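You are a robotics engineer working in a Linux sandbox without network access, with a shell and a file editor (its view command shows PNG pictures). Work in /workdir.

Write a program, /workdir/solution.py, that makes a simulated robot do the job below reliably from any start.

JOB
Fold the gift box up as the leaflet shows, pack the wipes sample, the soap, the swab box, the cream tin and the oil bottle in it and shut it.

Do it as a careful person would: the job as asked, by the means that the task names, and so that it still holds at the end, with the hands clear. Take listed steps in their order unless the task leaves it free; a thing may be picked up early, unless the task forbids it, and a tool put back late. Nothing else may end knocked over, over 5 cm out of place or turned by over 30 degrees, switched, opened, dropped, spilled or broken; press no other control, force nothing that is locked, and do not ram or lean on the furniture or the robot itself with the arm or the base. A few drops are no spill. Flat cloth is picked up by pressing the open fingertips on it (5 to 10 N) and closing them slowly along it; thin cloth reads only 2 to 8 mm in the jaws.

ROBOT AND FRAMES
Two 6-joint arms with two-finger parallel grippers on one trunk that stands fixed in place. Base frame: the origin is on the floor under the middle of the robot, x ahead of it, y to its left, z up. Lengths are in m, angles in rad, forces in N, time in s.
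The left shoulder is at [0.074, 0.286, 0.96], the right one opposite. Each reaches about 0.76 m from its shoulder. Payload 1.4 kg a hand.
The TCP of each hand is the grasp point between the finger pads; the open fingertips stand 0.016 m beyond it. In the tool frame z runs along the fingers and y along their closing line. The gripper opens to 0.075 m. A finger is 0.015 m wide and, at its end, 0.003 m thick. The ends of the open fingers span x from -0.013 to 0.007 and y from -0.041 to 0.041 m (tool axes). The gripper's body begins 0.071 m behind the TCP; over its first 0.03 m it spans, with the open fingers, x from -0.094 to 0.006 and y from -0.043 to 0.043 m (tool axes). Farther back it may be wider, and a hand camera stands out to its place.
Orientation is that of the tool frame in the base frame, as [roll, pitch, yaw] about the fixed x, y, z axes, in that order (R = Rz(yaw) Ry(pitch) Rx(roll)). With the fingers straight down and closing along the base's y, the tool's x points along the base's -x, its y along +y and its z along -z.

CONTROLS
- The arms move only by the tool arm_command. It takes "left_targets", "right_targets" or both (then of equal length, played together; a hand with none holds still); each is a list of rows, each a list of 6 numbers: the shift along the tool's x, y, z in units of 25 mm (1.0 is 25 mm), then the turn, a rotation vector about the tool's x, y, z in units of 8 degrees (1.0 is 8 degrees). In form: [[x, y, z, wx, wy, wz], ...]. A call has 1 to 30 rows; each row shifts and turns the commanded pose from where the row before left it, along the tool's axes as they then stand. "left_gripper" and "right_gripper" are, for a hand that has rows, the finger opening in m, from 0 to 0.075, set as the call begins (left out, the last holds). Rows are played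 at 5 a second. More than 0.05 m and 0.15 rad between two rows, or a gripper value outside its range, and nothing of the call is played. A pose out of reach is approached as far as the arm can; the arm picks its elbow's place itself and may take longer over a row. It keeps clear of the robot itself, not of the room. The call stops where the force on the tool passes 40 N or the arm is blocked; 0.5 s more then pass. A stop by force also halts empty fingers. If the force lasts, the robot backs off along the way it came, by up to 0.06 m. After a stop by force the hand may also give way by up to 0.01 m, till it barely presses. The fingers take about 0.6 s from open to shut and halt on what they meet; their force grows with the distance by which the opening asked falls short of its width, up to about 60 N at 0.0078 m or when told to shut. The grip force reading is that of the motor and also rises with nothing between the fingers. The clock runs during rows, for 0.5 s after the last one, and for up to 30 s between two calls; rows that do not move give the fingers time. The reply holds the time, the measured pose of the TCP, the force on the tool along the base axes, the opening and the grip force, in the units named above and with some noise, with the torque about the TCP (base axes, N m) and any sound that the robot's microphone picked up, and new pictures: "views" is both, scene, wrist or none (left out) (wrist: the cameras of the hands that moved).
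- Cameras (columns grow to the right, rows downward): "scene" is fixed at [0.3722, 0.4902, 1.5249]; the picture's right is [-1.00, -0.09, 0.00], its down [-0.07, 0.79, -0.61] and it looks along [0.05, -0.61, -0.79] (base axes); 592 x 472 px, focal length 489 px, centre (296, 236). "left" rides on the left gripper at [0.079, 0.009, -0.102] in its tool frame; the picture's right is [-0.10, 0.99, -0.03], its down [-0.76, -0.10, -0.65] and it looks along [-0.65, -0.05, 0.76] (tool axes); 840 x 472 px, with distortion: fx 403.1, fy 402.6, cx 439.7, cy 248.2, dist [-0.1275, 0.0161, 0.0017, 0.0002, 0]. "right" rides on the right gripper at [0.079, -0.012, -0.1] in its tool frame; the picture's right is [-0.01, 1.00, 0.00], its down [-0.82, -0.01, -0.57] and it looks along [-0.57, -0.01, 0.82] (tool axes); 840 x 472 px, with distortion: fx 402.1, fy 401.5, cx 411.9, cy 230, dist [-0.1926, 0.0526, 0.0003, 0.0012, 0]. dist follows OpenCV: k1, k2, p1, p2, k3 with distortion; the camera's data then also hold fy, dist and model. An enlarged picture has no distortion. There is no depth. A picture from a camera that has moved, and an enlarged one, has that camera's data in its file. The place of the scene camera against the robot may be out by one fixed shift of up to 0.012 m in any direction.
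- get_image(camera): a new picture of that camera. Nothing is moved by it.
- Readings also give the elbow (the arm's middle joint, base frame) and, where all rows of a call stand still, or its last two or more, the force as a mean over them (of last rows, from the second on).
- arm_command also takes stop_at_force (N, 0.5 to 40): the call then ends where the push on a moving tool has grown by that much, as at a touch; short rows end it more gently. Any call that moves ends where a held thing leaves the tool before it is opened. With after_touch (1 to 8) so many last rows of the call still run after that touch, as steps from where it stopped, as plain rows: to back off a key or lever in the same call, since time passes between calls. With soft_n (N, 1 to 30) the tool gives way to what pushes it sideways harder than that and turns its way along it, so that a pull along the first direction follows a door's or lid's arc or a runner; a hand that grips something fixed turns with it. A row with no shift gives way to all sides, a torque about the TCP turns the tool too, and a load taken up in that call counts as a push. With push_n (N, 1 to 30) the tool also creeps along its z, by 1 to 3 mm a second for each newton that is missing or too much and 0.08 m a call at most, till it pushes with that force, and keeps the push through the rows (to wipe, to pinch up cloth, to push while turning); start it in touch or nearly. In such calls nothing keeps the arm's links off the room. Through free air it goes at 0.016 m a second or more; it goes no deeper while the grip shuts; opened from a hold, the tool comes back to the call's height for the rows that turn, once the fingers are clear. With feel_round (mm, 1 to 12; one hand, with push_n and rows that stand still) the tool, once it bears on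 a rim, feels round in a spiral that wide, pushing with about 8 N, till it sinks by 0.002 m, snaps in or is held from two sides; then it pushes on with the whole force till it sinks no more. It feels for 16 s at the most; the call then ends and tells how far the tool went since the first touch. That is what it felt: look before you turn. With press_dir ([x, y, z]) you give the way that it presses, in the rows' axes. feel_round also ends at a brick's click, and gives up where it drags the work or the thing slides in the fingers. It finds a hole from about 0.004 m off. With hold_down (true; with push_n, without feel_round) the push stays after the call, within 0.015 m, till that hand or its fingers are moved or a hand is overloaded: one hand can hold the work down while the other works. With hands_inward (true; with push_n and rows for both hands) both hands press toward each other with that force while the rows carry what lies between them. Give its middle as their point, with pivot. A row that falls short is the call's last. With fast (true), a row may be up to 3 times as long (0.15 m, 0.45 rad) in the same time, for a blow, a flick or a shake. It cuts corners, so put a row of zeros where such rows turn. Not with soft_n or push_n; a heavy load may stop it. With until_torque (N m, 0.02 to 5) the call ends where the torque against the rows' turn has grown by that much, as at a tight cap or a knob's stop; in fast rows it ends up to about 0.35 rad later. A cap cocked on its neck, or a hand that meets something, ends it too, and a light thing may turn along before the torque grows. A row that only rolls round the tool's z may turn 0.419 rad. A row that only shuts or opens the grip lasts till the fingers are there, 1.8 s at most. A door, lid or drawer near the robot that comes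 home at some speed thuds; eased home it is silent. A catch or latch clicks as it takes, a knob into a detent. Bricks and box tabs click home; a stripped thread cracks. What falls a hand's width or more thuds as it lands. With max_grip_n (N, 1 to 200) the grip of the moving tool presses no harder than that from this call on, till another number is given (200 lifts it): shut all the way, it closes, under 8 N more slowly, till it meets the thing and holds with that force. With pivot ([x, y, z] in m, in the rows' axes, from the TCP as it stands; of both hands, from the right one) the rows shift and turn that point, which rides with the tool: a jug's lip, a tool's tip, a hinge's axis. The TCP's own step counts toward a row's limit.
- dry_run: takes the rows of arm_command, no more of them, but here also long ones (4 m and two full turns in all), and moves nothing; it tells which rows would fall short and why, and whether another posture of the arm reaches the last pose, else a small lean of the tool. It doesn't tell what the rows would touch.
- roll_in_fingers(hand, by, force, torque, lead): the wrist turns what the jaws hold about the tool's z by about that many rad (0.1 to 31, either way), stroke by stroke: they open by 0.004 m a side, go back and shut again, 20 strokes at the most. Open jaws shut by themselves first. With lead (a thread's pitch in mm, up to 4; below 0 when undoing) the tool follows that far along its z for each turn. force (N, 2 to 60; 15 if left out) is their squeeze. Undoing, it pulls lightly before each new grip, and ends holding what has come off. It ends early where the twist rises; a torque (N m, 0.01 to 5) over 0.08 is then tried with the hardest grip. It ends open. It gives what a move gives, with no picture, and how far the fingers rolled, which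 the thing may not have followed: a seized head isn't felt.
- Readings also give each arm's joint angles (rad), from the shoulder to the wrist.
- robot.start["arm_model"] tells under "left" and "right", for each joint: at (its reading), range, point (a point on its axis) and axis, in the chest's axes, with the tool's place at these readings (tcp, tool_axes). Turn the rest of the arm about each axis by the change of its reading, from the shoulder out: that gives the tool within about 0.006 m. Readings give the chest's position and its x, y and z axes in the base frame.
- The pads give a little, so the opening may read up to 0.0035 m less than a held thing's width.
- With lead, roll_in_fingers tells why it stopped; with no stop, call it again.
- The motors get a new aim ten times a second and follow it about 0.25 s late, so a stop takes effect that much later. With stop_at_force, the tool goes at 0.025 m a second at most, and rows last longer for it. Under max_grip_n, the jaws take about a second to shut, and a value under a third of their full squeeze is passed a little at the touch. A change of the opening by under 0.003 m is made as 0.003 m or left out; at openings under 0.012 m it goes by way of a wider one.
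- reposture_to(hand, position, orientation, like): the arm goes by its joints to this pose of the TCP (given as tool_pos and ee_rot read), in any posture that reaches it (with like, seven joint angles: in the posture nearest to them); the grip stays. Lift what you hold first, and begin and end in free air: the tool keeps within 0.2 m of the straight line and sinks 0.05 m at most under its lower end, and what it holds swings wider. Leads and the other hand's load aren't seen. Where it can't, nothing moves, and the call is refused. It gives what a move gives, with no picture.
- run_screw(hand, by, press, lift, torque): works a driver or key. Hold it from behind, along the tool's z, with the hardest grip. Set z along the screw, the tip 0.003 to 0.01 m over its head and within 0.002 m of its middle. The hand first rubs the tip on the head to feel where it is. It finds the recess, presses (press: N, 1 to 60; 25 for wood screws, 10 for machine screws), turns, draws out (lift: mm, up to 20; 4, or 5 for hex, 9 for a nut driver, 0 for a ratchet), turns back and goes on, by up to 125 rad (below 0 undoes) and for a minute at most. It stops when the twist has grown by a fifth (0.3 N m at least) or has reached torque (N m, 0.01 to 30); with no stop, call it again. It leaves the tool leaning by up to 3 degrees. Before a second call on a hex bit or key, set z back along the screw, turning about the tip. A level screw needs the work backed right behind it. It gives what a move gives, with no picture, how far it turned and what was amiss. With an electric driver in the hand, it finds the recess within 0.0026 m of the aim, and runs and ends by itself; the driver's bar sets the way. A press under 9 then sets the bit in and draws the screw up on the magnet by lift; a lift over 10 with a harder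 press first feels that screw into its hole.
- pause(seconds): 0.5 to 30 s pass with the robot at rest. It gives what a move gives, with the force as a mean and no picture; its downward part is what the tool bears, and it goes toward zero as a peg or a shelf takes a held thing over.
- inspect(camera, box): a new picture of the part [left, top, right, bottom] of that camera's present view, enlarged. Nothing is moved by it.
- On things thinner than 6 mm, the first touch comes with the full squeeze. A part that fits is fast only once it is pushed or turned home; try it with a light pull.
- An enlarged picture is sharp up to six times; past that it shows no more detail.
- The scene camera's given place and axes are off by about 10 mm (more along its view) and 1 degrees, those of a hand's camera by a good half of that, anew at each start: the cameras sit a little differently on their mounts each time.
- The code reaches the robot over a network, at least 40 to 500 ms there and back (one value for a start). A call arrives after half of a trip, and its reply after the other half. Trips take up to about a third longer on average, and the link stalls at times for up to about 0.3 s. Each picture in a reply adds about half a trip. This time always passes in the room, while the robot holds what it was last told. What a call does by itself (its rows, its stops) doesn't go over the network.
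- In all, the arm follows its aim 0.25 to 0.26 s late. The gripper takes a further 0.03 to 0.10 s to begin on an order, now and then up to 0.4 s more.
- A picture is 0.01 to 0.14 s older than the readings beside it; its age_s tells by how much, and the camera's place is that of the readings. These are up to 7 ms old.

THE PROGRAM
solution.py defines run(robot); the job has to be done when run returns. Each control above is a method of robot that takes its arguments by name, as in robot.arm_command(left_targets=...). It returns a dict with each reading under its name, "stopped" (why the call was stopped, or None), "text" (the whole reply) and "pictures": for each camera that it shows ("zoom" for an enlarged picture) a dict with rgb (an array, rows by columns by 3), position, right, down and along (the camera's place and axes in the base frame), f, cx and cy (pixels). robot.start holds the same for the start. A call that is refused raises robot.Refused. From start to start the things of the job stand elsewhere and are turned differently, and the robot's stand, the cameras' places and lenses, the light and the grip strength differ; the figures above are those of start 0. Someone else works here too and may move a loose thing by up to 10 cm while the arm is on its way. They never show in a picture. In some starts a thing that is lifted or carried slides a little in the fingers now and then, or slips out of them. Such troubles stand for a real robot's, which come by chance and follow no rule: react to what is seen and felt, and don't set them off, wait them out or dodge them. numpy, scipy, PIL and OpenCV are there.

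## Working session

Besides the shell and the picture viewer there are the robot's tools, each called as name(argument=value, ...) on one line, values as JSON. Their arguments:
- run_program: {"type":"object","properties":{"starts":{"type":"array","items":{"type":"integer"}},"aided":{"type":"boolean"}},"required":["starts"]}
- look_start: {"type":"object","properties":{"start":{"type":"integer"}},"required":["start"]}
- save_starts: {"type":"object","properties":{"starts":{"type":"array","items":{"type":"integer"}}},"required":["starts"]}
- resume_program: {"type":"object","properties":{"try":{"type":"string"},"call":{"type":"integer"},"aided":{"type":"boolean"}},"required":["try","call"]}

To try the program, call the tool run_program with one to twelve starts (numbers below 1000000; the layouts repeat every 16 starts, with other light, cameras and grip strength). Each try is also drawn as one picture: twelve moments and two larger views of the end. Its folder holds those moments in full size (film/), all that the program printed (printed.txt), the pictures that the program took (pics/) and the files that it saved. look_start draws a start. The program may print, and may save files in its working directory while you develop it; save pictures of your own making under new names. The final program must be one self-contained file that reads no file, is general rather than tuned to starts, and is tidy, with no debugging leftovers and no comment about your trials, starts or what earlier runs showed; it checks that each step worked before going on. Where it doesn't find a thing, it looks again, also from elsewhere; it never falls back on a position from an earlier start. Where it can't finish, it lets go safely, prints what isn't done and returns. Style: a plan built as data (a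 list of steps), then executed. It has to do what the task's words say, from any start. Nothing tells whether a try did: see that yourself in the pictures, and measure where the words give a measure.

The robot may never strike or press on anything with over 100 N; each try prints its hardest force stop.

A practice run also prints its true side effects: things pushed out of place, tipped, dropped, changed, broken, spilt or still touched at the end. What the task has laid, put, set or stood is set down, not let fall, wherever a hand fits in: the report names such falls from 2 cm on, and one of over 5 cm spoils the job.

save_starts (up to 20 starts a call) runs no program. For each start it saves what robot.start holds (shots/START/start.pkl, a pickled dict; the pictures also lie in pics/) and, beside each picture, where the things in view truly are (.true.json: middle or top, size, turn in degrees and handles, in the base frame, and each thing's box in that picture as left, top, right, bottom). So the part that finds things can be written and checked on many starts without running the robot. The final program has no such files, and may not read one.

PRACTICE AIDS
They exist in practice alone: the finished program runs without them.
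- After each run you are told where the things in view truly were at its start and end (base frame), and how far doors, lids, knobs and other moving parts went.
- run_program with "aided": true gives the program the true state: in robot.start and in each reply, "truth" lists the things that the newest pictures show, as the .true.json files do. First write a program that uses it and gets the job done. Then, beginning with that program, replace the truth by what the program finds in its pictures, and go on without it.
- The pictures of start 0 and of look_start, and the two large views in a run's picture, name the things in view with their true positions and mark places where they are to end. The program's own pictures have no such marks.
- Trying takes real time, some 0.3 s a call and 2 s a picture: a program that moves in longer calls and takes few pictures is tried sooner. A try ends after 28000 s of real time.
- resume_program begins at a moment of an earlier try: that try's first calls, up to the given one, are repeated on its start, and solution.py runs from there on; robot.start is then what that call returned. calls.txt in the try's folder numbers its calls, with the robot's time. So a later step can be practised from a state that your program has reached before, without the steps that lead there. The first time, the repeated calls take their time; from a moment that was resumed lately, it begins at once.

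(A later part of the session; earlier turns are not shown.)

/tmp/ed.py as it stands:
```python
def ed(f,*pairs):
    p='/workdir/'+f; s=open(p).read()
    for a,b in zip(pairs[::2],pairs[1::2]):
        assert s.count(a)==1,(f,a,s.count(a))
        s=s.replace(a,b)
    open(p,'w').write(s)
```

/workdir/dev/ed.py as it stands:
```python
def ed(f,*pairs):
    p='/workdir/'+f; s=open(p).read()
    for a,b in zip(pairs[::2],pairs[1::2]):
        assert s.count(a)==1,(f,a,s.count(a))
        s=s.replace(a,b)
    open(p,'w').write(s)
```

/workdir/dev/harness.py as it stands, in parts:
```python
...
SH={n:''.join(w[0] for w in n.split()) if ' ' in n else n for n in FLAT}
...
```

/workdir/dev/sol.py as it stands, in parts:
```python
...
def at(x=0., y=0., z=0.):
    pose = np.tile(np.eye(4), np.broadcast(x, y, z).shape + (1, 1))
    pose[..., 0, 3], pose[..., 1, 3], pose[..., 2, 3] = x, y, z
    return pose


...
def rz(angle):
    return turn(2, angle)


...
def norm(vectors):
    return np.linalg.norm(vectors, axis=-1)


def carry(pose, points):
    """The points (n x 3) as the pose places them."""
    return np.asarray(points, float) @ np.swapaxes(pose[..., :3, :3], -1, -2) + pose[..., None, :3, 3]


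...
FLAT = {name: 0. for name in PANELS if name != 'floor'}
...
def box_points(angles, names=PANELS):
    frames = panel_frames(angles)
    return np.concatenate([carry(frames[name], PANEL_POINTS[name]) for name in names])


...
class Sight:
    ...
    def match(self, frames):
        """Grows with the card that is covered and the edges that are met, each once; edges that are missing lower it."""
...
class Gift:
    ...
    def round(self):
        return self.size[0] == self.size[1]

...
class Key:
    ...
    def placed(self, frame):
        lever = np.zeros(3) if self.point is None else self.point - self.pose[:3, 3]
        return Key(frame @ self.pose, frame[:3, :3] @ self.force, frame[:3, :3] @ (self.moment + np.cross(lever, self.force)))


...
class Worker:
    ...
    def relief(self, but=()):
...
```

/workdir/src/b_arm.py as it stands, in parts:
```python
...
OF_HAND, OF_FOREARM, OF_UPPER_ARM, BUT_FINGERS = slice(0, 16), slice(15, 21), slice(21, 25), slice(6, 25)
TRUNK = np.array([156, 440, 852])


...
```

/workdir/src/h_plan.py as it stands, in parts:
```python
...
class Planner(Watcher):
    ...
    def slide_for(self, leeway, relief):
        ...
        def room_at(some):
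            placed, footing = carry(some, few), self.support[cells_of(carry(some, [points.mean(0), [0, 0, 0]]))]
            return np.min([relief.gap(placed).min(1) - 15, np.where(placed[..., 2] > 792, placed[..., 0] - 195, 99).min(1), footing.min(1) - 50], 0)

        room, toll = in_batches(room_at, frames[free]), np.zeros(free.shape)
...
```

```bash
cd /workdir && cat src/e_room.py src/g_job.py
```

```text
# ---------------------------------------------------------------- the room

FINGER_HEIGHTS, FINGER_THICKNESS = [0, 12, 25, 42, 68], [2.5, 3.7, 5, 10, 22]
TALLEST = 320


def finger_width(height):
    return 12 + .91 * height


def hand_points(opening):
    """Points on the hull of the hand."""
    fingers = [(side * min(43, opening / 2 + thickness), 6 - share * finger_width(z), z)
               for z, thickness in zip(FINGER_HEIGHTS, FINGER_THICKNESS) for side in (-1, 1) for share in (0, .5, 1)]
    return np.array([*fingers, *product((-43, 0, 43), (-94, -44, 6), (87, 125)),
                     *product((-30, 30), (-74, -14), (165, 215)), *product((-18, 18), (65, 100), (108, 140))])


def grown(image, margin):
    return cv2.dilate(image.astype(np.float32), disc(margin / CELL))


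def stamp(image, points, value):
    corners = np.rint((points[:, :2] - MAP_CORNER)[:, ::-1] / CELL).astype(np.int32)
    return cv2.fillPoly(image, [corners], float(value))


def empty_map():
    return np.zeros(MAP_XY.shape[:2], np.float32)


def marked(points):
    mask = empty_map() > 0
    mask[cells_of(points)] = True
    return mask


def distance_to(mask):
    return np.minimum(cv2.distanceTransform(np.uint8(~mask), cv2.DIST_L2, 3), 99) * CELL


class Relief:
    """Tells how far points are from the things that stand on the table."""

    def __init__(self, table, heights):
        beside = np.array([distance_to(heights > z) for z in range(0, 400, 10)]) ** 2
        squares = np.minimum(beside, 80 ** 2)
        for layers in range(1, 9):
            np.minimum(squares[layers:], beside[:-layers] + (10 * layers - 10) ** 2, out=squares[layers:])
        self.table, self.gaps = table, np.sqrt(squares)

    def gap(self, points):
        layer = np.clip((points[..., 2] - self.table) // 10, 0, len(self.gaps) - 1).astype(int)
        return self.gaps[(layer, *cells_of(points))]


def in_sight(view, hand_poses, points):
    """Which of the points the hand camera of this view would show, clear of the open fingers."""
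    local = carry(inv(hand_poses), points)
    camera = inv(view.read) @ view.given
    return sample(unmasked(view), view.project(local, camera), 0) > .5


def unmasked(view):
    """An image that is 0 where a hand camera sees its own hand."""
    mask = np.ones(view.rgb.shape[:2], np.float32)
    fingers = [[(side * (view.opening / 2 + x), y, z) for z, thickness in ((-5, 3), (42, 10), (68, 22), (85, 24))
                for x in (-5, thickness + 5) for y in (10, 2 - finger_width(z))] for side in (-1, 1)]
    for part in (*fingers, list(product((-45, 0, 45), (-30, -10, 10), (64, 75)))):
        pixels = view.project(np.array(part), inv(view.read) @ view.given)
        cv2.fillConvexPoly(mask, cv2.convexHull(pixels[~np.isnan(pixels[:, 0])].astype(np.int32)), 0)
    return mask


def tints(view, blur=.8):
    """An image of red less green, green less blue and brightness. The camera's own fingers tell its cast, and are NaN."""
    image, hand = view.log_colours(blur) @ np.float32([[1, 0, 1 / 3], [-1, 1, 1 / 3], [0, -1, 1 / 3]]), unmasked(view) == 0
    image[..., :2] -= np.median(image[hand & (image[..., 2] <= np.median(image[hand, 2])), :2], 0) - [.02, .01]
    image[hand] = np.nan
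    return image


def behind_trunk(camera, points):
    """Which of the points the robot's trunk hides from a camera at this place."""
    hidden = np.zeros(points.shape[:-1], bool)
    for height in (825, 890):
        cross = points + (camera - points) * ((height - points[..., 2:]) / (camera[2] - points[..., 2:]))
        hidden |= (cross[..., 0] < 180) & (np.abs(cross[..., 1]) < 390) & (camera[2] > height)
    return hidden


def shadowed(camera, points, balls):
    """Which of the points an arm hides from a camera at this place."""
    rays = (points - camera) / norm(points - camera)[:, None]
    along = (balls - camera) @ rays.T
    aside = np.sqrt(np.maximum(norm(balls - camera)[..., None] ** 2 - along ** 2, 0))
    return ((aside < BALL_RADII[:, None] + 15) & (along > 0) & (along < norm(points - camera))).any(-2)


def behind_robot(view, points):
    return behind_trunk(view.pose[:3, 3], points) | shadowed(view.pose[:3, 3], points, view.other_arm)


def shrunk(mask, margin):
    return grown(~mask, margin) == 0


def cast_down(view, points, table):
    """Where the view shows these points against the table."""
    eye = view.pose[:3, 3]
    return eye + (points - eye) * (eye[2] - table) / (eye[2] - points[..., 2:])


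BLIND, BARE, DARK, TAKEN = range(4)


def table_votes(view, table, known, bodies):
    """What the view shows on each cell; it is BARE with the colour of the known cells, or behind one of the bodies."""
    seen = from_above(view, tints(view, 1.5), table)
    shown = ~np.isnan(seen[..., 0])
    shown[shown] = ~behind_robot(view, np.c_[MAP_XY[shown], np.full(shown.sum(), table)])
    if (shown & known).sum() < 150:
        return empty_map() + BLIND
    seen -= np.median(seen[shown & known], 0)
    covered = empty_map()
    for points in bodies:
        stamp(covered, cv2.convexHull(np.float32(cast_down(view, points, table)[:, :2]))[:, 0], 1)
    alike = (norm(seen[..., :2]) < .06) & (seen[..., 2] < .22)
    return np.select([~shown, grown(covered, 10) > 0, seen[..., 2] < -.45, alike], [BLIND, BARE, DARK, BARE], TAKEN)


def table_top(edges, gains, middle):
    """The table's cells and its yaw; its front and its right end are drawn along the edges and round the most gain."""
    best = -np.inf,
    for yaw in np.arange(-45, 45, .5):
        depth, run = np.moveaxis(np.clip((MAP_XY - middle) @ rz(yaw)[:2, :2] // CELL + 200, 0, 399).astype(int), -1, 0)
        facing, gain = (np.bincount((400 * depth + run).ravel(), values.ravel(), 400 ** 2).reshape(400, 400)[260::-1, 300::-1]
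                        for values in (edges.real * cos(2 * yaw) + edges.imag * sin(2 * yaw), gains))
        sums = (facing.cumsum(1) - facing.cumsum(0) + gain.cumsum(0).cumsum(1) / 150)[72:, 130:]
        if sums.max() > best[0]:
            front, end = np.subtract([188, 170], np.unravel_index(sums.argmax(), sums.shape))
            best = sums.max(), (depth > front) & (run > end), yaw
    return best[1:]


def leaning_board(cells):
    """The heights over these cells of a board that leans back from their longest straight front edge."""
    depths = MAP_XY[cells] @ rz(np.arange(-45, 46, 3))[:, :2, 0].T
    depths -= np.percentile(depths, 1, 0)
    return np.clip(45 + 2.5 * depths[:, (depths < 15).sum(0).argmax()], 45, TALLEST)


def map_room(views, table, blank, bodies):
    """How far each cell lies within the table, and how tall things other than the bodies stand on it."""
    votes = np.array([table_votes(view, table, grown(blank, 45) > grown(blank, 15), bodies) for view in views])
    looks, covered = (votes != BLIND).sum(0), grown(blank, 10) > 0
    bare = grown(shrunk((votes == BARE).sum(0) > .4 * looks, 5), 5) > 0
    in_shade = ((votes == DARK).sum(0) > .3 * looks) & (MAP_XY[..., 0] < 280)
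    edges = sum(edges_of(from_above(view, view.log_colours(1.5), table), .05) * shrunk(vote != BLIND, 10)
                for view, vote in zip(views, votes)) * ~covered / (looks + 1)
    top, yaw = table_top(edges, np.select([covered | (looks == 0), bare, in_shade], [0, 1, -.4], -1.5), MAP_XY[covered].mean(0))
    support, leftward = distance_to(~top) - distance_to(top), MAP_XY @ rz(yaw)[:2, 1]
    for points in bodies:
        in_shade |= distance_to(marked(points)) < 42
    things = grown(shrunk((support > 20) & ~bare & ~covered & ~in_shade & (looks > 0), 5), 5) > 0
    heights = things * np.minimum(support + 10, TALLEST)
    for height in (200, 140, 100, 60, 35):
        seen_through = empty_map()
        for view, vote in zip(views, votes):
            if view.pose[2, 3] > table + height + 30:
                ground = cast_down(view, np.dstack([MAP_XY, empty_map() + table + height]), table)
                seen_through += (bare & (vote == BARE))[cells_of(ground)]
        heights[(heights > height) & (seen_through > 0)] = height
    count, labels, stats, _ = cv2.connectedComponentsWithStats(np.uint8(things))
    for label in range(1, count):
        if stats[label, cv2.CC_STAT_AREA] * CELL ** 2 > 12000 and MAP_XY[labels == label, 0].mean() > 480:
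            large = np.maximum.accumulate(labels == label, 0)
            leaflet = large & (leftward < leftward[top].min() + 540)
            heights[large] = TALLEST
            if leaflet.sum() * CELL ** 2 > 30000:
                heights[leaflet] = leaning_board(leaflet)
    heights = np.maximum(heights, 95 * (top & (leftward > leftward[covered].max() + 105)))
    heights[(looks == 0) & (MAP_XY[..., 0] > 260) & top & ~covered] = 170
    return support, heights


def card_level(view):
    """An image that is above 0 on the pink card and below it on most else; NaN on the camera's own fingers."""
    if view.hand:
        return tints(view) @ np.float32([1, -1, 0]) - .15
    pink, levels = view.pinkness(), np.arange(-.3, .65, .02)
    counts = np.convolve(np.histogram(pink[::3, ::3], levels)[0], np.hanning(9), 'same')
    return pink - np.float32(levels[(counts[:-19] * (counts[19:] + 300)).argmax()] + .21)


def find_blank(views, table):
    """Rough x, y and yaw of the flat blank, and how well it matches. Dark things may stand in front of it."""
    votes = []
    for view in views:
        card, light = (from_above(view, image, table) for image in (card_level(view), view.brightness()))
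        lit = light > np.nanpercentile(np.append(light, 0), 80) - .55
        votes.append(np.nan_to_num(np.clip(card / .1, -1, 1)) * (lit | (card > .1)))
    votes = np.sum(votes, 0) / np.maximum(np.abs(votes).sum(0), 1)
    return best_match(2 * votes, 0 * votes, MAP_XY, BLANK, range(-180, 180, 3), 20)
# ---------------------------------------------------------------- the worker

PARKED = {'left': np.array([60., 5, 5, 80, 0, 0]), 'right': np.array([-60., 5, 5, 80, 0, 0])}
LADEN_HAND = np.r_[hand_points(75), [[0, -38, 0], [0, 0, 0], [0, 38, 0]]]


class Worker:
    """Knows where things are, and moves the arms among them."""

    def __init__(self, robot):
        self.driver = Driver(robot)
        self.arms = {hand: Arm(hand) for hand in HANDS}
        self.trims = {hand: np.zeros(3) for hand in HANDS}
        self.sunk = 0
        self.chance = np.random.default_rng(0)
        self.table = 740.
        self.place = None
        self.angles = dict(FLAT)
        self.expected, self.feared = {}, {}
        self.gifts = {}
        self.fixed = empty_map()
        self.support = empty_map()

    @property
    def box(self):
        return self.on_table(self.place)

    def on_table(self, places):
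        return at(places[..., 0], places[..., 1], self.table) @ rz(places[..., 2])

    def gift_points(self, name):
        return carry(self.on_table(self.gifts[name]), GIFTS[name].points)

    def in_box(self, name):
        return name in self.gifts and (np.abs(carry(inv(self.box), self.gift_points(name))[:, :2]) < [128, 72]).all()

    def loose_gifts(self):
        return [name for name in self.gifts if not self.in_box(name)]

    def move_box(self, place):
        """Notes a new place for the box and what is in it."""
        for name in list(filter(self.in_box, self.gifts)):
            self.gifts[name] = place_of(self.on_table(place) @ inv(self.box) @ self.on_table(self.gifts[name]))
        self.place = place

    def gift_heights(self, names):
        heights = empty_map()
        for name in names:
            stamp(heights, self.gift_points(name)[:len(GIFTS[name].outline)], GIFTS[name].size[2])
        return heights

    def relief(self, but=()):
        heights = np.maximum(self.fixed, self.gift_heights(self.gifts.keys() - but))
        if self.place is not None:
            points = carry(self.box, np.r_[box_points(self.angles), box_points({**self.angles, **self.expected})])
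            raised = empty_map()
            np.maximum.at(raised, cells_of(points), points[:, 2] - self.table - 2 * HALF_BOARD)
            heights = np.maximum(heights, cv2.morphologyEx(raised, cv2.MORPH_CLOSE, np.ones((5, 5))))
        return Relief(self.table, heights)

    def room_for(self, hand, joints, other_joints, relief):
        """The least gap between the arm and the room, the trunk or the other arm."""
        arm, balls = self.arms[hand], arm_balls(hand, joints)
        hull = carry(arm.mount() @ hand_pose(hand, joints + arm.errors[:6]), LADEN_HAND)
        return np.min([relief.gap(hull).min(-1) - 8, hull[..., 2].min(-1) - self.table,
                       relief.gap(balls[..., OF_FOREARM, :]).min(-1) - 45, trunk_room(balls) - 5,
                       arms_apart(balls, arm_balls(OTHER[hand], other_joints)) - 15], 0)

    def route(self, hand, goal):
        """Joint angles along a free way to the goal."""
        start, other, relief = self.driver.joints(hand), self.driver.joints(OTHER[hand]), self.relief()
        ends, shares = np.array([start, goal]), np.linspace(0, 1, 13)[1:, None]
        end_room, end_tips = self.room_for(hand, ends, other, relief), hand_pose(hand, ends)[:, :3, 3]
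        via, found = ends.mean(0), []
        for count, spread in ((1, 0), (60, 12), (200, 30), (100, 8)):
            vias = via + self.chance.normal(0, spread, (count, 1, 6))
            vias = vias[(joint_room(vias[:, 0]) > 2) | (count == 1)]
            ways = np.concatenate([start + (vias - start) * shares, vias + (goal - vias) * shares], 1)
            from_ends = norm(hand_pose(hand, ways)[..., None, :3, 3] - end_tips)
            wanted = np.minimum((end_room - 3 + from_ends / 4).min(-1), 30)
            lack = np.maximum(wanted - self.room_for(hand, ways, other, relief), 0).sum(1)
            found += zip(20 * lack + norm(np.diff(ways, axis=1)).sum(1), lack, vias[:, 0], ways)
            _, least, via, way = min(found, key=lambda entry: entry[0])
            if least == 0:
                break
        return way

    def rows_along(self, hand, way):
        """Rows that follow the joint angles in strides as long as allowed."""
        way = np.r_[[self.driver.joints(hand)], way]
        fine = np.array([np.interp(np.linspace(0, 1, 241), np.linspace(0, 1, len(way)), joint) for joint in way.T]).T
        poses = hand_pose(hand, fine)
        steps = to_vector(inv(poses[:-1]) @ poses[1:])
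        effort = np.r_[0, np.maximum(norm(steps[:, :3]) / 36, norm(steps[:, 3:]) / 7).cumsum()]
        marks = np.linspace(0, effort[-1], int(effort[-1]) + 2)[1:-1]
        return self.driver.rows_through(hand, [*poses[np.searchsorted(effort, marks)], poses[-1]], 46, 8.5)

    def travel(self, hand, goal, opening=75):
        self.driver.play({hand: self.rows_along(hand, self.route(hand, goal))}, **grip_of(hand, opening))
        self.driver.anchor(hand)
        self.trims[hand] = np.zeros(3)

    def park(self, *hands):
        for hand in hands or HANDS:
            if np.abs(self.driver.joints(hand) - PARKED[hand]).max() > 1:
                self.travel(hand, PARKED[hand])

    def rows_of(self, move, frame):
        keys = [key.placed(at(*self.trims[move.hand]) @ frame) for key in move.keys]
        poses = [self.arms[move.hand].command(key.pose, key.force, key.moment) for key in keys]
        return self.driver.rows_through(move.hand, poses, move.stride, move.swing)

    def tips(self, hand):
        return self.arms[hand].true_pose(self.driver.read(hand))[:3, 3]

    def miss(self, move, frame):
        return (frame @ move.keys[-1].pose)[:3, 3] - self.tips(move.hand)

    def close_in(self, moves, frame):
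        """Trims the commands till each hand truly stands at the last key of its move."""
        for _ in range(4):
            amiss = [move for move in moves if norm(self.miss(move, frame)) > 1.5]
            for move in amiss:
                self.trims[move.hand] = np.clip(self.trims[move.hand] + .8 * self.miss(move, frame), -12, 12)
            if amiss:
                self.driver.play({move.hand: self.rows_of(replace(move, keys=move.keys[-1:] * 3), frame) for move in amiss})

    def await_hold(self, hand, least, most):
        """Gives the fingers time for as long as they still close, and checks their opening."""
        former = np.inf
        while most < self.driver.opening(hand) < former - .3:
            former = self.driver.opening(hand)
            self.driver.play({hand: [self.driver.commanded[hand]]}, 1)
        if not least < self.driver.opening(hand) <= most:
            raise Mishap('the fingers do not hold what they should')

    def do(self, move, frame):
        if move.unless and move.unless(self):
            return
        height, parts = self.tips(move.hand)[2], [part for part in (move, move.together) if part]
        if move.arrive:
            self.travel(move.hand, self.arms[move.hand].joints(frame @ move.keys[0].pose), move.opening)
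        else:
            paths = {part.hand: self.rows_of(part, frame) for part in parts}
            self.driver.play(paths, move.wait, move.loosely, move.snaps, **grip_of(move.hand, move.opening, move.squeeze))
        self.sunk = height - self.tips(move.hand)[2]
        if move.holds:
            self.await_hold(move.hand, *move.holds)
        if move.check and not move.check(self):
            raise Mishap('the card does not give way')
        self.close_in([part for part in parts if part.exactly], frame)
        if move.locates:
            across = (frame @ move.keys[-1].pose)[:3, 0] * [1, 1, 0]
            self.move_box(self.place - across * (self.miss(move, frame) @ across))

    def make_way(self, moves, frame):
        """Takes the other arm out of the way of the hand that moves first."""
        hand = moves[0].hand
        poses = frame @ np.array([key.pose for move in moves if move.hand == hand for key in move.keys])
        other = arm_balls(OTHER[hand], self.driver.joints(OTHER[hand]))
        if arms_apart(arm_balls(hand, self.arms[hand].joints(poses)), other).min() < 60 or (
                other[0, 2] < self.table + 190 and all(move.hand == hand for move in moves)):
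            self.park(OTHER[hand])

    def perform(self, moves, frame):
        self.make_way(moves, frame)
        for move in moves:
            self.do(move, frame)

    def persist(self, deed):
        """Tries a few times what the job cannot go on without."""
        for _ in range(3):
            try:
                return deed()
            except TROUBLES as mishap:
                print(f'  trouble: {mishap}')
                self.let_go()
        raise Lost('the trouble does not go away')

    def let_go(self):
        """Takes the load off each hand that is low, opens it a little and draws it out along its fingers."""
        for hand in HANDS:
            pose = self.driver.read(hand)
            if pose[2, 3] < self.table + 120:
                pose = at(z=14 * (self.driver.opening(hand) < .8)) @ pose
                with suppress(Mishap):
                    self.driver.play({hand: self.driver.rows_through(hand, [pose], 10)})
                joints = np.clip(joints_for(hand, at(z=[0, 0, 10, 30]) @ pose @ at(z=[0, 0, 35, 60])), *(JOINT_RANGE * .99))
                with suppress(Mishap):
                    self.driver.play({hand: self.driver.rows_through(hand, hand_pose(hand, joints), 15)},
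                                     **grip_of(hand, self.driver.opening(hand) + 16))
```

```bash
cd /workdir && ls runs/113_start153 | head -30 && grep -n "^[STM]" runs/113_start153/out.txt | sed -n 1,90p | cut -c1-170
```

```text
calls.txt
ck1012.pkl
ck1052.pkl
ck1090.pkl
ck1130.pkl
ck116.pkl
ck1163.pkl
ck1183.pkl
ck1201.pkl
ck1219.pkl
ck1243.pkl
ck1263.pkl
ck1280.pkl
ck1333.pkl
ck1368.pkl
ck163.pkl
ck186.pkl
ck209.pkl
ck246.pkl
ck269.pkl
ck292.pkl
ck316.pkl
ck342.pkl
ck388.pkl
ck425.pkl
ck472.pkl
ck513.pkl
ck572.pkl
ck596.pkl
ck621.pkl
1:S survey [229,372,117] 732.5 18 5
5:T   trouble: the cream tin is not where it was
8:S 91-116 ls bend [227,371,117]  FAILED
19:M aside cream tin [183,138,0] [229,85,-47]
30:S 116-163 ls bend [223,371,116] lfe=12
40:S 163-186 ls lever [224,370,116] ls=37
50:S 186-209 ls stand [221,372,116] ls=63 lbe=-1
51:M slide left [221,372,116] -> [261,392,96] 7s
67:S 209-246 rs bend [254,388,97] rfe=12
77:S 246-269 rs lever [254,388,96] rs=34
87:S 269-292 rs stand [254,386,97] rs=65
97:S 292-316 right side's crease press [252,380,97] rs=79 rfe=9
107:S 316-342 left side's crease press [252,386,97] ls=78 lfe=11
108:M slide left [252,386,97] -> [272,386,127] 10s
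126:S 342-388 lbe turn [268,388,124] lbe=95
127:M slide left [268,388,124] -> [208,368,164] 14s
138:M aside oil bottle [329,142,123] [355,626,-156]
144:T   trouble: the fingers do not hold what they should
147:S 388-425 lfe turn [270,387,124]  FAILED
148:M slide left [270,387,124] -> [230,367,164] 10s
166:S 425-472 lfe turn [233,367,164] lfe=95
167:M slide left [233,367,164] -> [273,347,64] 14s
184:S 472-513 rbe turn [283,346,66] rbe=94
185:M slide left [283,346,66] -> [263,346,46] 9s
196:M aside swab box [427,179,-45] [273,648,36]
214:S 513-572 rfe turn [265,347,46] rfe=96
215:M slide left [265,347,46] -> [405,127,16] 8s
223:T   trouble: a move ended early (stopped in row 4 (left hand): the held thing left the tool; the commanded pose is now the measured one)
226:S 572-596 fw start [265,348,46]  FAILED
227:M slide left [265,348,46] -> [405,128,16] 9s
230:T   trouble: the soap is not where it was
233:S 596-621 fw start [263,349,46]  FAILED
234:M slide left [263,349,46] -> [403,129,16] 9s
245:M aside soap [352,0,-48] [345,696,33]
254:T   trouble: a move ended early (stopped in row 20 (left hand): the held thing left the tool; the commanded pose is now the measured one)
257:S 621-661 fw start [263,349,46]  FAILED
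258:M slide left [263,349,46] -> [403,129,16] 10s
261:T   trouble: the cream tin is not where it was
263:S 661-734 fw start [261,349,46]  FAILED
264:M slide left [261,349,46] -> [401,49,166] 10s
275:M aside wipes sample [469,245,-78] [343,534,111]
281:T   trouble: a move ended early (stopped in row 30 (left hand): the force on the tool passed its limit at 74 N (the readings are from after the stop); the commanded p
284:S 734-770 fw start [314,178,95]  FAILED
285:M slide left [314,178,95] -> [414,138,165] 9s
301:S 770-802 fw start [409,141,165] fw=23 lfe=91
302:M slide right [409,141,165] -> [409,121,175] 8s
320:M aside wipes sample [343,534,111] [204,561,-51]
329:S 802-854 fw push [412,125,175] fw=49
338:S 854-874 fw bend [405,120,174] fw=45 wt=47
370:S 874-917 fw tuck [408,121,174] fw=89 wt=92 iw=88 ls=90 rs=89
371:M slide right [408,121,174] -> [388,121,144] 4s
387:S 917-949 flap start [377,115,153] bw=19 flap=3
388:M slide right [377,115,153] -> [377,115,173] 5s
404:S 949-981 flap fold [382,120,173] flap=63
405:M slide right [382,120,173] -> [382,120,-157] 2s
421:S 981-1012 rw start [378,129,-156] lw=3 rw=59
422:M slide left [378,129,-156] -> [358,149,-166] 2s
444:S 1012-1052 rw crease [363,149,-166] rw=97
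445:M slide left [363,149,-166] -> [303,89,-146] 3s
462:S 1052-1090 lw start [306,99,-148] lw=60
463:M slide left [306,99,-148] -> [346,139,-128] 2s
485:S 1090-1130 lw crease [346,138,-129] lw=98
486:M slide right [346,138,-129] -> [346,138,-139] 3s
501:S 1130-1163 bw push [350,140,-139] bw=35 ls=94 lw=93 FAILED
509:S 1163-1183 bw push [350,141,-139] bw=42 lw=97
521:S 1183-1201 wipes sample pack [351,143,-139] 
533:S 1201-1219 soap pack [350,144,-140] 
546:S 1219-1243 swab box pack [350,145,-140] rfe=89
558:S 1243-1263 cream tin pack [351,146,-140] 
570:S 1263-1280 oil bottle pack [349,146,-140] 
571:M slide left [349,146,-140] -> [349,146,-150] 2s
595:S 1280-1333 lid shut [339,164,-151] bw=54 lid=52 flap=54 rbe=89 FAILED
611:S 1333-1368 lid shut [341,168,-155] bw=88 lid=91 flap=89
612:S end [] clock 3784.7 real 4196 cpu 466 MB 305
```

```bash
cd /workdir && ls -t /tmp/*.png | head -5; cat src/i_steps.py
```

```text
/tmp/m.png
/tmp/m1.png
/tmp/a.png
/tmp/map.png
/tmp/z.png
# ---------------------------------------------------------------- the plan

@dataclass
class Fold:
    """A step that folds. It has worked once the panels have the angles it `needs` and `check` is met.

    It `leaves` them at about these angles, unless they `spring` back to those.
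    """
    part: str
    what: str
    ways: callable
    leaves: dict
    needs: dict
    check: callable = None
    spring: dict = ()

    def done(self, job):
        folded = all(max(map(job.angles.get, np.atleast_1d(names))) >= angle for names, angle in self.needs.items())
        return folded and (not self.check or self.check(job))

    def do(self, job):
        job.work_on_box(job.prepare(self.ways), self.leaves, self.spring)


@dataclass
class Pack:
    part: str
    what: str

    def done(self, job):
        return job.packed(self.part)

    def do(self, job):
        job.pack(self.part)


TILTS, WIDE_TILTS, VEERS = (0, -15, 15), (0, -15, 15, -30, 30), (0, -30, 30)


def ways(knack, *choices, **terms):
    """Gives, for the panels' angles, the ways to do a knack with each mix of the choices."""
    return lambda angles: Ways(variants(partial(knack, angles), *choices), **terms)


def floor_holds(y, heading, lean):
    stances = variants(leaning, (heading - 40, heading, heading + 40), [lean], ALL_SPINS)
    return variants(hold_down, HANDS, [(0, y, 2 * HALF_BOARD)], stances)


def side_steps(side):
    wall, ears = side + ' side', (side + ' front ear', side + ' back ear')

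    def levers(angles):
        return ways(lever_side, [max(ears, key=angles.get)], HANDS, SPINS, (0, -12, 12, -24, 24), moved=wall)(angles)

    return [
        Fold(wall, 'bend an ear up', ways(nip_ear, ears, HANDS, SPINS, moved=wall, rests=ears), dict.fromkeys(ears, 10), {ears: 11}),
        Fold(wall, 'lever it up by that ear', levers, {wall: 33}, {wall: 18}),
        Fold(wall, 'stand it up', ways(partial(clamp_over, goal=112, moment=220, press=3, wait=8),
                                       [wall], HANDS, SPINS, (24, 15, 35), WIDE_TILTS, moved=wall), {wall: 62}, {wall: 52})]


def crease_step(wall):
    return Fold(wall + "'s crease", 'press it home', ways(partial(clamp_over, goal=133, moment=220, press=3, wait=22),
                                                          [wall], HANDS, SPINS, (0, 15, 35), WIDE_TILTS, moved=wall), {wall: 80}, {wall: 73})


def ear_step(ear):
    return Fold(ear, 'turn it in', ways(twist_ear, [ear], HANDS, SPINS, moved=ear), {ear: 93}, {ear: 82})


def front_steps():
    wall, top, inner, ears = 'front wall', 'wall top', 'inner wall', ('left front ear', 'right front ear')
    holds = floor_holds(24, 90, 38)
    locked = dict.fromkeys((wall, top, inner, 'left side', 'right side', *ears), 89)
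    return [
        Fold(wall, 'start its fold', ways(tip_box, ears, HANDS, SPINS, [48], rests=(wall, top, inner), lifts='floor'), {wall: 24}, {wall: 14}),
        Fold(wall, 'push it up', ways(partial(push_up, goal=91, reach=78, moment=250, wait=20),
                                      [wall], HANDS, ALL_SPINS, VEERS, holds=holds, moved=wall, lifts=wall), {wall: 50}, {wall: 38}),
        Fold(wall, 'bend its top over', ways(partial(clamp_over, goal=136, moment=370, press=14, wait=16, depth=2, squeeze=36, exactly=True),
                                             [top], HANDS, SPINS, [38], TILTS, moved=wall, lifts=wall), {wall: 44, top: 53}, {top: 41}),
        Fold(wall, 'tuck the inner wall in', ways(tuck_front, HANDS, SPINS, (90, 270), TILTS, holds=holds, moved=wall, lifts=wall),
             locked, {wall: 80, top: 50, inner: 50}, latched)]


def lid_step(part):
    return Fold(part, 'start the fold of the back wall, which lifts the lid off the table',
                ways(tip_box, ('left back ear', 'right back ear'), HANDS, SPINS, [45], rests=('lid',), lifts='floor'),
                {'back wall': 18}, {'back wall': 10})


def wing_steps(wing):
    return [
        lid_step(wing),
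        Fold(wing, 'start its fold', ways(partial(clamp_over, goal=108, moment=220, press=1, wait=3, depth=5, exactly=True),
                                          [wing], HANDS, SPINS, [40], WIDE_TILTS, moved='back wall'), {wing: 58}, {wing: 40}),
        Fold(wing, 'crease it', ways(partial(sweep_over, goal=165, wait=18),
                                     [wing], HANDS, SPINS, TILTS, moved='back wall', rests=('lid',), lifts='floor'), {wing: 98}, {wing: 88})]


def closings(angles):
    holds = variants(partial(tuck_flap, angles), HANDS, WIDE_TILTS)
    return ways(shut_lid, HANDS, SPINS, TILTS, holds=holds, moved='back wall', lifts='floor', turns='whhwhhbbb')(angles)


def lid_level(job):
    return job.angles['back wall'] + job.angles['lid'] > 173


def order_of_sides(job):
    """The handier side comes first, unless the other one points away from the robot: a flat blank cannot be turned."""
    left, right = (job.drag_needed(side_steps(side)[0].ways(FLAT)) for side in HANDS)
    return HANDS if left + 700 * cos(job.place[2]) ** 3 < right else HANDS[::-1]


def make_plan(far, near):
    """The steps in the leaflet's order. Those for one part follow each other, and each makes the earlier ones needless."""
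    back = 'back wall'
    return [
        *side_steps(far), *side_steps(near),
        *(crease_step(side + ' side') for side in (near, far)),
        *(ear_step(f'{side} {end} ear') for side in (far, near) for end in ('back', 'front')),
        *front_steps(),
        lid_step('flap'),
        Fold('flap', 'fold it in', ways(partial(clamp_over, goal=128, moment=340, press=3.5, wait=5),
                                        ['flap'], HANDS, SPINS, [35], TILTS, moved=back), {'flap': 63}, {'flap': 52}),
        *wing_steps(near + ' wing'), *wing_steps(far + ' wing'),
        Fold(back, 'push it up', ways(partial(push_up, goal=98, reach=135, moment=330, wait=15),
                                      [back], HANDS, ALL_SPINS, VEERS, holds=floor_holds(-10, -90, 30), moved=back, lifts=back), {back: 47}, {back: 36}),
        *(Pack(name, what) for what in ('pack it', 'put it back in its slot') for name in GIFTS),
        Fold('lid', 'shut it with the wings and the flap inside', closings, {back: 88, 'lid': 95, 'flap': 86},
             {back: 82, 'lid': 80, 'flap': 30, 'left wing': 65, 'right wing': 65}, lid_level, {back: 52, 'lid': 52, 'flap': 55})]


def pending(job, steps):
    """The step of one part that is next, or None once the last has worked."""
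    return next(iter(steps[max((i + 1 for i, step in enumerate(steps) if step.done(job)), default=0):]), None)


def execute(job, plan):
    """Works through the plan, looking after each step whether it has worked, and strikes out the parts that are done."""
    while plan:
        steps = list(takewhile(lambda step: step.part == plan[0].part, plan))
        for _ in range(8 + 3 * len(steps)):
            step = pending(job, steps)
            if step:
                print(f'{step.part}: {step.what}')
                job.attempt(step)
        if pending(job, steps):
            raise Lost('the step does not work')
        del plan[:len(steps)]


def run(robot):
    job, plan = Planner(robot), make_plan(*HANDS)
    try:
        job.persist(job.survey)
        plan = make_plan(*order_of_sides(job))
        execute(job, plan)
        print('The box is folded, packed and shut.')
    except Exception as reason:
        job.let_go()
        print(f'Giving up: {reason}. Not done: {", ".join(dict.fromkeys(step.part for step in plan))}.')
    with suppress(Lost):
        job.persist(job.park)
```

```bash
cd /workdir && cat > /tmp/col.py <<'E'
import sys; sys.path.insert(0,'/workdir/dev')
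from harness import *
import re
out=[]
for d in sorted(glob.glob('/workdir/runs/*')):
    n=int(os.path.basename(d)[:3])
    if n<75 or not os.path.exists(d+'/out.txt'): continue
    best=None; A=dict(FLAT)
    inv_sh={v:k for k,v in SH.items()}
    for l in open(d+'/out.txt'):
        if l.startswith('S '):
            for k,v in re.findall(r'(\w+)=(-?\d+)',l):
                if k in inv_sh: A[inv_sh[k]]=float(v)
        m=re.match(r'S .*?\[(-?\d+),(-?\d+),(-?\d+)\]',l)
        if m:
            p=np.array(m.groups(),float); pts=carry(at(p[0],p[1])@rz(p[2]),box_points(A)); r=norm(pts[:,:2]); i=r.argmin()
            if best is None or r[i]<best[0]: best=(r[i],pts[i],l.strip()[:50])
    if best and best[0]<170: print(os.path.basename(d),round(best[0]),best[1],best[2])
E
python /tmp/col.py
```

```text
075_start19 168 [159.6  51.7   1.5] S 61-85 rs bend [298,141,-74] rbe=15
075_start22 104 [86.3 57.5  1.5] S 324-337 fw bend [315,175,154] wt=44
075_start25 80 [62.8 49.5  1.5] S 223-253 lfe turn [313,151,125] lfe=96
075_start29 74 [51.9 53.2  1.5] S 136-153 ls stand [275,181,83] ls=65
078_start18 164 [120.6 111.5   1.5] S 278-316 rbe turn [284,219,-93] ls=83 rbe=93
078_start24 168 [147.9  78.7   1.5] S 292-336 rfe turn [420,152,126] rfe=93
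078_start26 140 [107.6  88.8   1.5] S 139-156 rs lever [303,98,-51] rs=22
078_start28 139 [104.7  90.7   1.6] S 843-861 swab box pack [241,116,-142]
082_start33 142 [138.9  29.9   1.5] S 160-205 rs stand [319,104,-15] rs=65 rbe=11
082_start38 131 [131.3  -5.3   1.5] S 414-468 fw push [347,176,151] fw=43
082_start45 80 [58.2 54.4  1.5] S 244-262 right side's crease press [279,186,84] r
082_start46 135 [95.9 95.1  1.5] S 406-426 lfe turn [349,219,137] lfe=95
082_start47 129 [120.4 -45.5   1.5] S 236-260 rs stand [297,-61,-25] rs=66 rfe=0
082_start73 166 [ 39.3 160.8   1.5] S 146-175 ls bend [228,370,117]  FAILED
083_start40 161 [136.   86.    1.5] S 348-382 lfe turn [415,125,77] lfe=94
083_start52 101 [79.4 63.  46.5] S 893-914 rw start [216,89,-17] fw=89 iw=93 bw=7 l
083_start89 149 [105.8 105.    1.5] S 401-433 lbe turn [345,254,101] lbe=94
084_start105 82 [66.  49.3  1.5] S 278-324 lfe turn [315,162,130] lfe=96
084_start42 120 [92.2 76.2  1.5] S 139-156 rs lever [279,96,-51] rs=27
084_start43 87 [77.4 40.6  1.5] S 396-434 lfe turn [344,132,88] ls=81 lfe=94
084_start49 150 [144.6  39.6   1.5] S 163-206 rs stand [322,120,-13] rs=67
084_start51 159 [153.7  42.5   1.5] S 260-292 rbe turn [319,147,-94] rbe=95
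084_start61 85 [52.3 67.2  1.5] S 237-255 right side's crease press [273,199,84] l
084_start64 100 [94.  34.1  1.5] S 349-389 rfe turn [363,58,108] rfe=92
084_start68 168 [ 98.9 136.1   1.5] S 198-215 ls lever [334,240,77] ls=27
085_start13 117 [ 36.2 110.8   1.5] S survey [278,198,73] 736.9 19 5
086_start58 125 [96.8 79.4  1.5] S 157-174 rs stand [292,92,-50] rs=65
086_start62 136 [105.1  85.7   1.5] S 375-407 rfe turn [356,214,138] rfe=91
087_start63 113 [111.3 -17.2   1.5] S 186-201 rs lever [303,-11,-29] rs=30
087_start65 157 [152.7  35.7   1.5] S 163-233 rs stand [335,99,-15] fw=0 rs=65 rfe=2
087_start66 169 [136.6  99.6   1.5] S 279-326 rbe turn [300,207,-93] rbe=92
087_start72 151 [124.   86.    1.5] S 360-400 lfe turn [403,125,77] lfe=94
094_start120 162 [130.   96.    1.5] S 365-397 lfe turn [409,135,77] lfe=94 lbe=97
094_start121 82 [69.1 44.4  2.1] S 458-504 lfe turn [243,251,127] lfe=95
094_start122 142 [107.8  92.4   1.5] S 90-143 rs bend [303,105,-50] rfe=15
094_start125 100 [48.3 87.3  1.5] S 92-119 rs bend [293,166,71] rbe=12
094_start127 126 [115.4 -50.5   1.5] S 294-317 rs stand [292,-66,-25] rs=65
104_start145 145 [137.6  44.6   1.5] S 165-211 rs stand [315,125,-13] rs=65
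104_start146 169 [112.2 126.2   1.5] S 283-323 rbe turn [281,225,-96] ls=79 rfe=6 rbe=9
104_start147 168 [159.6  50.7   1.5] S 126-143 rs lever [298,140,-74] rs=33
104_start148 85 [67.5 51.3  1.5] S 370-408 lfe turn [327,161,92] lfe=94
104_start150 100 [100.1  -2.6   1.5] S 402-422 fw bend [322,171,149] wt=49
113_start153 82 [60.7 54.7  1.5] S 734-770 fw start [314,178,95]  FAILED
113_start154 125 [92.8 83.4  1.5] S 107-142 rs bend [288,96,-50] rfe=14
113_start157 76 [69.4 30.   1.5] S 276-300 right side's crease press [264,198,94] r
113_start159 137 [126.2 -54.3   1.5] S 264-281 rs stand [298,-76,-23] rs=65
```

View /tmp/m.png

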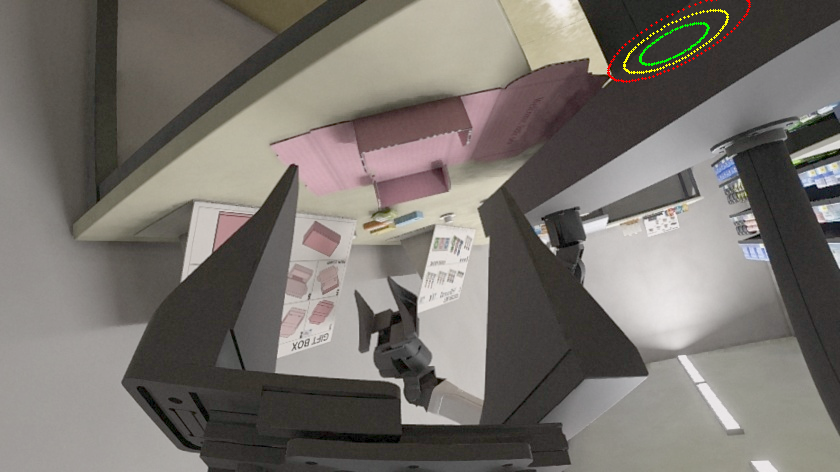

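```bash
cd /workdir && sed -n 1,123p src/c_box.py | grep -n "def box_points" -A14; cat > /tmp/t.py <<'E'
import sys; sys.path.insert(0,'/workdir/dev')
from harness import *
for A in (dict(FLAT), {**FLAT,'left side':80,'right side':80,**{k:94 for k in FLAT if 'ear' in k}}):
    p=box_points(A); few=p[::4]; e=[]
    for yaw in range(0,360,3):
        # put nearest point at 100
        for d in range(450,100,-2):
            q=carry(at(d)@rz(yaw),p)
            if norm(q[:,:2]).min()<100: break
        e.append(norm(carry(at(d)@rz(yaw),few)[:,:2]).min()-norm(q[:,:2]).min())
    print(len(p),np.percentile(e,[50,90,100]))
E
python /tmp/t.py
```

```text
101:def box_points(angles, names=PANELS):
102-    frames = panel_frames(angles)
103-    return np.concatenate([carry(frames[name], PANEL_POINTS[name]) for name in names])
104-
105-
106-def placed_panels(box, angles):
107-    """The frames of all panels, stacked along the third last axis."""
108-    return np.stack([box @ frame for frame in panel_frames(angles).values()], -3)
109-
110-
111-def behind_panels(eye, points, frames):
112-    """Which of the points the panels, placed by their frames, hide from the eye."""
113-    corners, normals = carry(frames, PANEL_CORNERS) - eye, frames[:, None, :3, 2]
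114-    heights = (normals * corners[:, :1]).sum(-1, keepdims=True)
115-    sides = np.cross(np.roll(corners, -1, 1), corners)
1032 [ 0.3  5.3 12.3]
1032 [ 0.1  4.3 12.3]
```

```bash
cd /workdir && cat > /tmp/e.py <<'E'
import sys; sys.path.insert(0,'/workdir/dev')
from ed import ed
ed('src/b_arm.py',"TRUNK = np.array([156, 440, 852])\n","TRUNK, COLUMN_RADIUS = np.array([156, 440, 852]), 85\n")
ed('src/h_plan.py',"""            return np.min([relief.gap(placed).min(1) - 15, np.where(placed[..., 2] > 792, placed[..., 0] - 195, 99).min(1), footing.min(1) - 50], 0)
""","""            to_robot = np.where(placed[..., 2] > 792, placed[..., 0] - TRUNK[0] - 39, norm(placed[..., :2]) - COLUMN_RADIUS - 25)
            return np.min([relief.gap(placed).min(1) - 15, to_robot.min(1), footing.min(1) - 50], 0)
""")
E
python /tmp/e.py && dev/build
ls runs | awk -F_start '$1>=94 && $1<=113{print $0, $2%16}' | tr '\n' ';'; for r in 113_start153 113_start157 104_start148 094_start121 094_start125; do echo $r $(ls -tr runs/$r/ck*.pkl | head -1) $(grep -m1 "^ck" runs/$r/out.txt); done
```

```text
094_start120 8;094_start121 9;094_start122 10;094_start123 11;094_start124 12;094_start125 13;094_start126 14;094_start127 15;095_start128 0;095_start129 1;095_start130 2;095_start131 3;095_start132 4;095_start133 5;095_start134 6;095_start135 7;096_start130 2;097_start130 2;098_start136 8;098_start137 9;098_start138 10;098_start139 11;098_start140 12;098_start141 13;098_start142 14;098_start143 15;099_start141 13;100_start141 13;101_start141 13;102_start141 13;103_start141 13;104_start144 0;104_start145 1;104_start146 2;104_start147 3;104_start148 4;104_start149 5;104_start150 6;104_start151 7;105_start144 0;106_start144 0;107_start144 0;108_start144 0;109_start144 0;110_start144 0;111_start144 0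;112_start144 0;113_start152 8;113_start153 9;113_start154 10;113_start155 11;113_start156 12;113_start157 13;113_start158 14;113_start159 15;113_start153 runs/113_start153/ck91.pkl ck 91 t 193.1
113_start157 runs/113_start157/ck94.pkl ck 94 t 160.9
104_start148 runs/104_start148/ck92.pkl ck 92 t 152.1
094_start121 runs/094_start121/ck92.pkl ck 92 t 154.6
094_start125 runs/094_start125/ck92.pkl ck 92 t 173.1
```

```bash
cd /workdir && rm -f /tmp/mock_*.txt; L=""; for r in 113_start153 113_start157 094_start121 094_start125 104_start148 104_start150 113_start154 113_start159 113_start152 113_start155 113_start156 113_start158 104_start144 104_start145 104_start146 104_start147 104_start149 104_start151; do n=$(grep -m1 "^ck" runs/$r/out.txt | cut -d' ' -f2); L="$L $r@$n"; done; echo $L > /tmp/mocklist; (cat /tmp/mocklist | tr ' ' '\n' | OMP_NUM_THREADS=1 OPENBLAS_NUM_THREADS=1 xargs -P2 -I{} sh -c 'python dev/mock.py {} > /tmp/mock_{}.txt 2>&1'); cat /tmp/mock_*.txt | cut -c1-900
```

```text
094_start121@92[230,372,117]|ls>[270,332,117] oil[303,616] wip[382,631] swa[510,270] cre[230,70]|ls|ls|rs>[283,248,82]|rs|rs|right|left  cre[209,584]|lbe>[273,303,126] swa[308,546]|lfe|rbe>[317,288,62]|rfe>[318,221,24]|fw>[447,145,35]|fw|fw>[339,194,-3]|fw>[333,177,14]|fw|fw|fw|fw|fw|fw|fw|fw|fw>[342,173,10]|fw|fw|fw|fw|fw|fw|fwLOST 56s 259
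094_start125@92[277,199,73]|rs>[317,159,73]|rs|rs|ls|ls|ls|left |right|rbe>[294,144,36]|rfe>[315,133,13]|lbe>[368,175,-15]|lfe>[337,151,62] swa[481,488]|fw>[421,155,16] oil[486,-142]|fw|fw>[386,167,-10]|fw>[383,143,14]|fw|fw|fw|fw|fw|fw|fw|fw|fw|fw|fw|fw|fw|fw|fw|fwLOST 60s 290
104_start144@90[418,65,-88]|rs|rs>[380,81,-88]|rs|ls|ls|ls|left |right|rbe>[365,87,-98]|rfe|lbe>[381,82,-63]|lfe>[451,20,-33]|fw|fw|fw>[458,23,-44]|fw|fw|fw|fw|fw|fw|fw|fw|fw|fw|fw|fw|fw|fw|fw|fw|fwLOST 38s 268
104_start145@90[445,168,-23]|rs>[345,188,-23]|rs swa[313,-111]|rs|ls>[415,172,-35]|ls>[395,197,-65]|ls|left |right|rbe>[342,153,-96]|rfe>[344,155,-92]|lbe>[343,147,-54]|lfe>[425,174,-13]|fw|fw|fw|fw>[376,139,1]|fw|fw|fw|fw|fw|fw|fw|fw>[403,132,10]|fw|fw|fw|fw|fw|fw|fw|fwLOST 75s 359
104_start146@91[370,258,-22]|rs wip[418,593]|rs|rs>[348,259,-21]|ls>[314,238,-94]|ls|ls|left |right|rbe>[292,218,-103]|rfe>[326,210,-84]|lbe>[315,255,-145]|lfe|fw>[342,260,-134] cre[464,511]|fw>[437,250,-172]|fw|fw|fw|fw|fw|fw|fw|fw|fw|fw|fw|fw|fw|fw|fw|fw|fw|fwLOST 61s 285
104_start147@91[304,140,-73]|rs cre[292,-227]|rs|rs|ls>[343,133,-92]|ls soa[401,-184]|ls|left |right|rbe|rfe>[326,104,-68]|lbe|lfe>[400,202,-136]|fw>[374,135,-121] oil[267,-120]|fw>[389,135,-36] cre[416,-97] oil[467,-63]|fw|fw>[390,93,-10]|fw|fw|fw|fw|fw|fw|fw|fw|fw|fw|fw|fw>[406,96,-11]|fw|fw|fw|fwLOST 62s 291
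104_start148@92[333,263,75]|rs>[373,223,75] swa[444,540] soa[484,465]|rs|rs wip[340,517]|ls|ls|ls|left |right|rbe>[365,206,46]|rfe>[344,189,22]|lbe>[365,183,98]|lfe>[333,170,112]|fw>[412,271,172]|fw>[364,231,160]|fw|fw|fw|fw|fw|fw>[359,252,169]|fw|fw|fw|fw cre[289,-118]|fw|fw|fw|fw|fw|fw|fw|fwLOST 58s 264
104_start149@93[383,335,-9]|rs>[343,255,-9] swa[288,-129]|rs|rs>[298,251,-8]|ls>[319,254,-90]|ls|ls|left |right|rbe>[321,208,-69]|rfe|lbe>[347,196,-47]|lfe>[410,198,-6]|fw|fw wip[289,1]|fw|fw>[343,163,2]|fw|fw|fw|fw|fw|fw>[326,152,6]|fw|fw|fw|fw|fw|fw|fw|fw|fw|fw>[341,172,17]LOST 46s 255
104_start150@90[361,273,-119]|ls|ls|ls|rs>[356,267,-103]|rs|rs|right|left |lbe>[354,157,-47]|lfe>[411,131,-20] swa[384,-217]|rbe>[371,139,7]|rfe>[326,150,-9]|fw>[348,112,-28]|fw>[372,117,-24] cre[476,-87]|fw|fw|fw|fw|fw|fw|fw>[369,77,-16]|fw|fw|fw|fw|fw|fw|fw|fw|fw|fw|fwLOST 82s 319
104_start151@90[444,220,-96]|ls|ls|ls|rs|rs|rs|right|left |lbe>[452,166,-45] oil[377,-103]|lfe|rbe>[342,179,-48]|rfe|fw>[394,180,-57]|fw>[427,184,-48]|fw|fw>[396,126,3]|fw|fw|fw|fw|fw|fw|fw|fw|fw|fw|fw|fw|fw|fw|fw|fwLOST 50s 302
113_start152@92[494,191,108]|rs|rs|rs|ls>[444,209,79]|ls|ls|left |right|rbe>[436,150,37]|rfe>[438,154,130]|lbe>[440,175,107] oil[356,-231]|lfe>[407,132,68]|fw>[444,134,29]|fw soa[442,-212] swa[372,-139]|fw>[398,84,38]|fw>[413,88,27]|fw|fw|fw|fw|fw|fw|fw|fw|fw|fw|fw|fw|fw|fw|fw|fwLOST 64s 288
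113_start153@91[229,372,117]|ls cre[226,103]|ls|ls|rs>[245,408,107]|rs|rs|right|left |lbe>[265,389,132] cre[234,39]|lfe>[206,364,153]|rbe>[276,377,81]|rfe>[232,329,40] oil[289,613] wip[382,635]|fw>[343,95,-32] soa[219,644] cre[309,703] swa[351,563]|fw>[362,78,-17]|fw>[341,54,18]|fw|fw|fw|fw|fw|fw|fw|fw|fw|fw|fw|fw|fw|fw|fw|fw|fwLOST 55s 261
113_start154@91[400,74,-46]|rs>[300,94,-46]|rs|rs|ls>[356,91,-87]|ls|ls|left |right|rbe>[345,106,-97]|rfe|lbe>[360,91,-61]|lfe>[469,44,-32]|fw|fw|fw|fw>[445,51,-19]|fw|fw|fw|fw|fw|fw|fw|fw|fw|fw|fw|fw|fw|fw|fw|fwLOST 46s 278
113_start155@91[471,120,5]|rs>[331,160,5] oil[288,-217]|rs|rs|ls>[390,164,46]|ls|ls|left |right|rbe|rfe>[330,168,-11]|lbe>[382,147,-18]|lfe>[411,152,-10]|fw>[415,150,0]|fw|fw>[421,150,-21]|fw>[409,103,-12]|fw|fw|fw|fw>[405,109,-14]|fw|fw|fw|fw|fw|fw|fw|fw|fw|fw|fw|fwLOST 79s 304
113_start156@92[408,306,-72]|ls|ls|ls|rs|rs|rs|right|left |lbe>[458,252,-31]|lfe|rbe>[371,244,-50] oil[231,456]|rfe|fw|fw>[392,224,-41] swa[324,-143]|fw|fw>[355,148,12]|fw|fw|fw|fw|fw|fw|fw|fw oil[216,501]|fw|fw|fw|fw|fw|fw|fw|fwLOST 48s 353
113_start157@94[277,199,73]|rs|rs|rs|ls>[302,197,72]>[316,193,69]|ls|ls|left |right|rbe>[296,146,39]|rfe>[299,164,18]|lbe>[372,183,-15]|lfe>[392,195,0] swa[337,-47]|fw>[402,197,12]|fw|fw>[408,223,-1]|fw>[336,166,13]|fw|fw|fw|fw|fw|fw|fw|fw|fw|fw|fw|fw|fw|fw|fw|fwLOST 60s 276
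113_start158@92[404,198,14]|rs>[324,158,14]|rs|rs|ls>[371,194,55]|ls|ls|left |right|rbe|rfe>[325,168,12]|lbe>[415,179,-11]|lfe|fw>[427,187,-9]|fw|fw|fw>[373,147,6]|fw|fw|fw|fw|fw|fw|fw|fw|fw>[381,150,11]|fw|fw|fw|fw|fw|fw|fwLOST 44s 261
113_start159@91[515,156,-27]|rs>[355,176,-27] oil[518,-251]|rs|rs>[340,155,-24]|ls>[426,160,-77]|ls|ls|left |right|rbe>[378,120,-98]|rfe|lbe>[387,128,-51]|lfe>[454,126,-31]|fw|fw cre[374,-108] cre[524,-164]|fw|fw>[425,89,-21]|fw|fw|fw|fw|fw|fw|fw|fw|fw|fw|fw|fw|fw|fw|fw|fwLOST 60s 292
```

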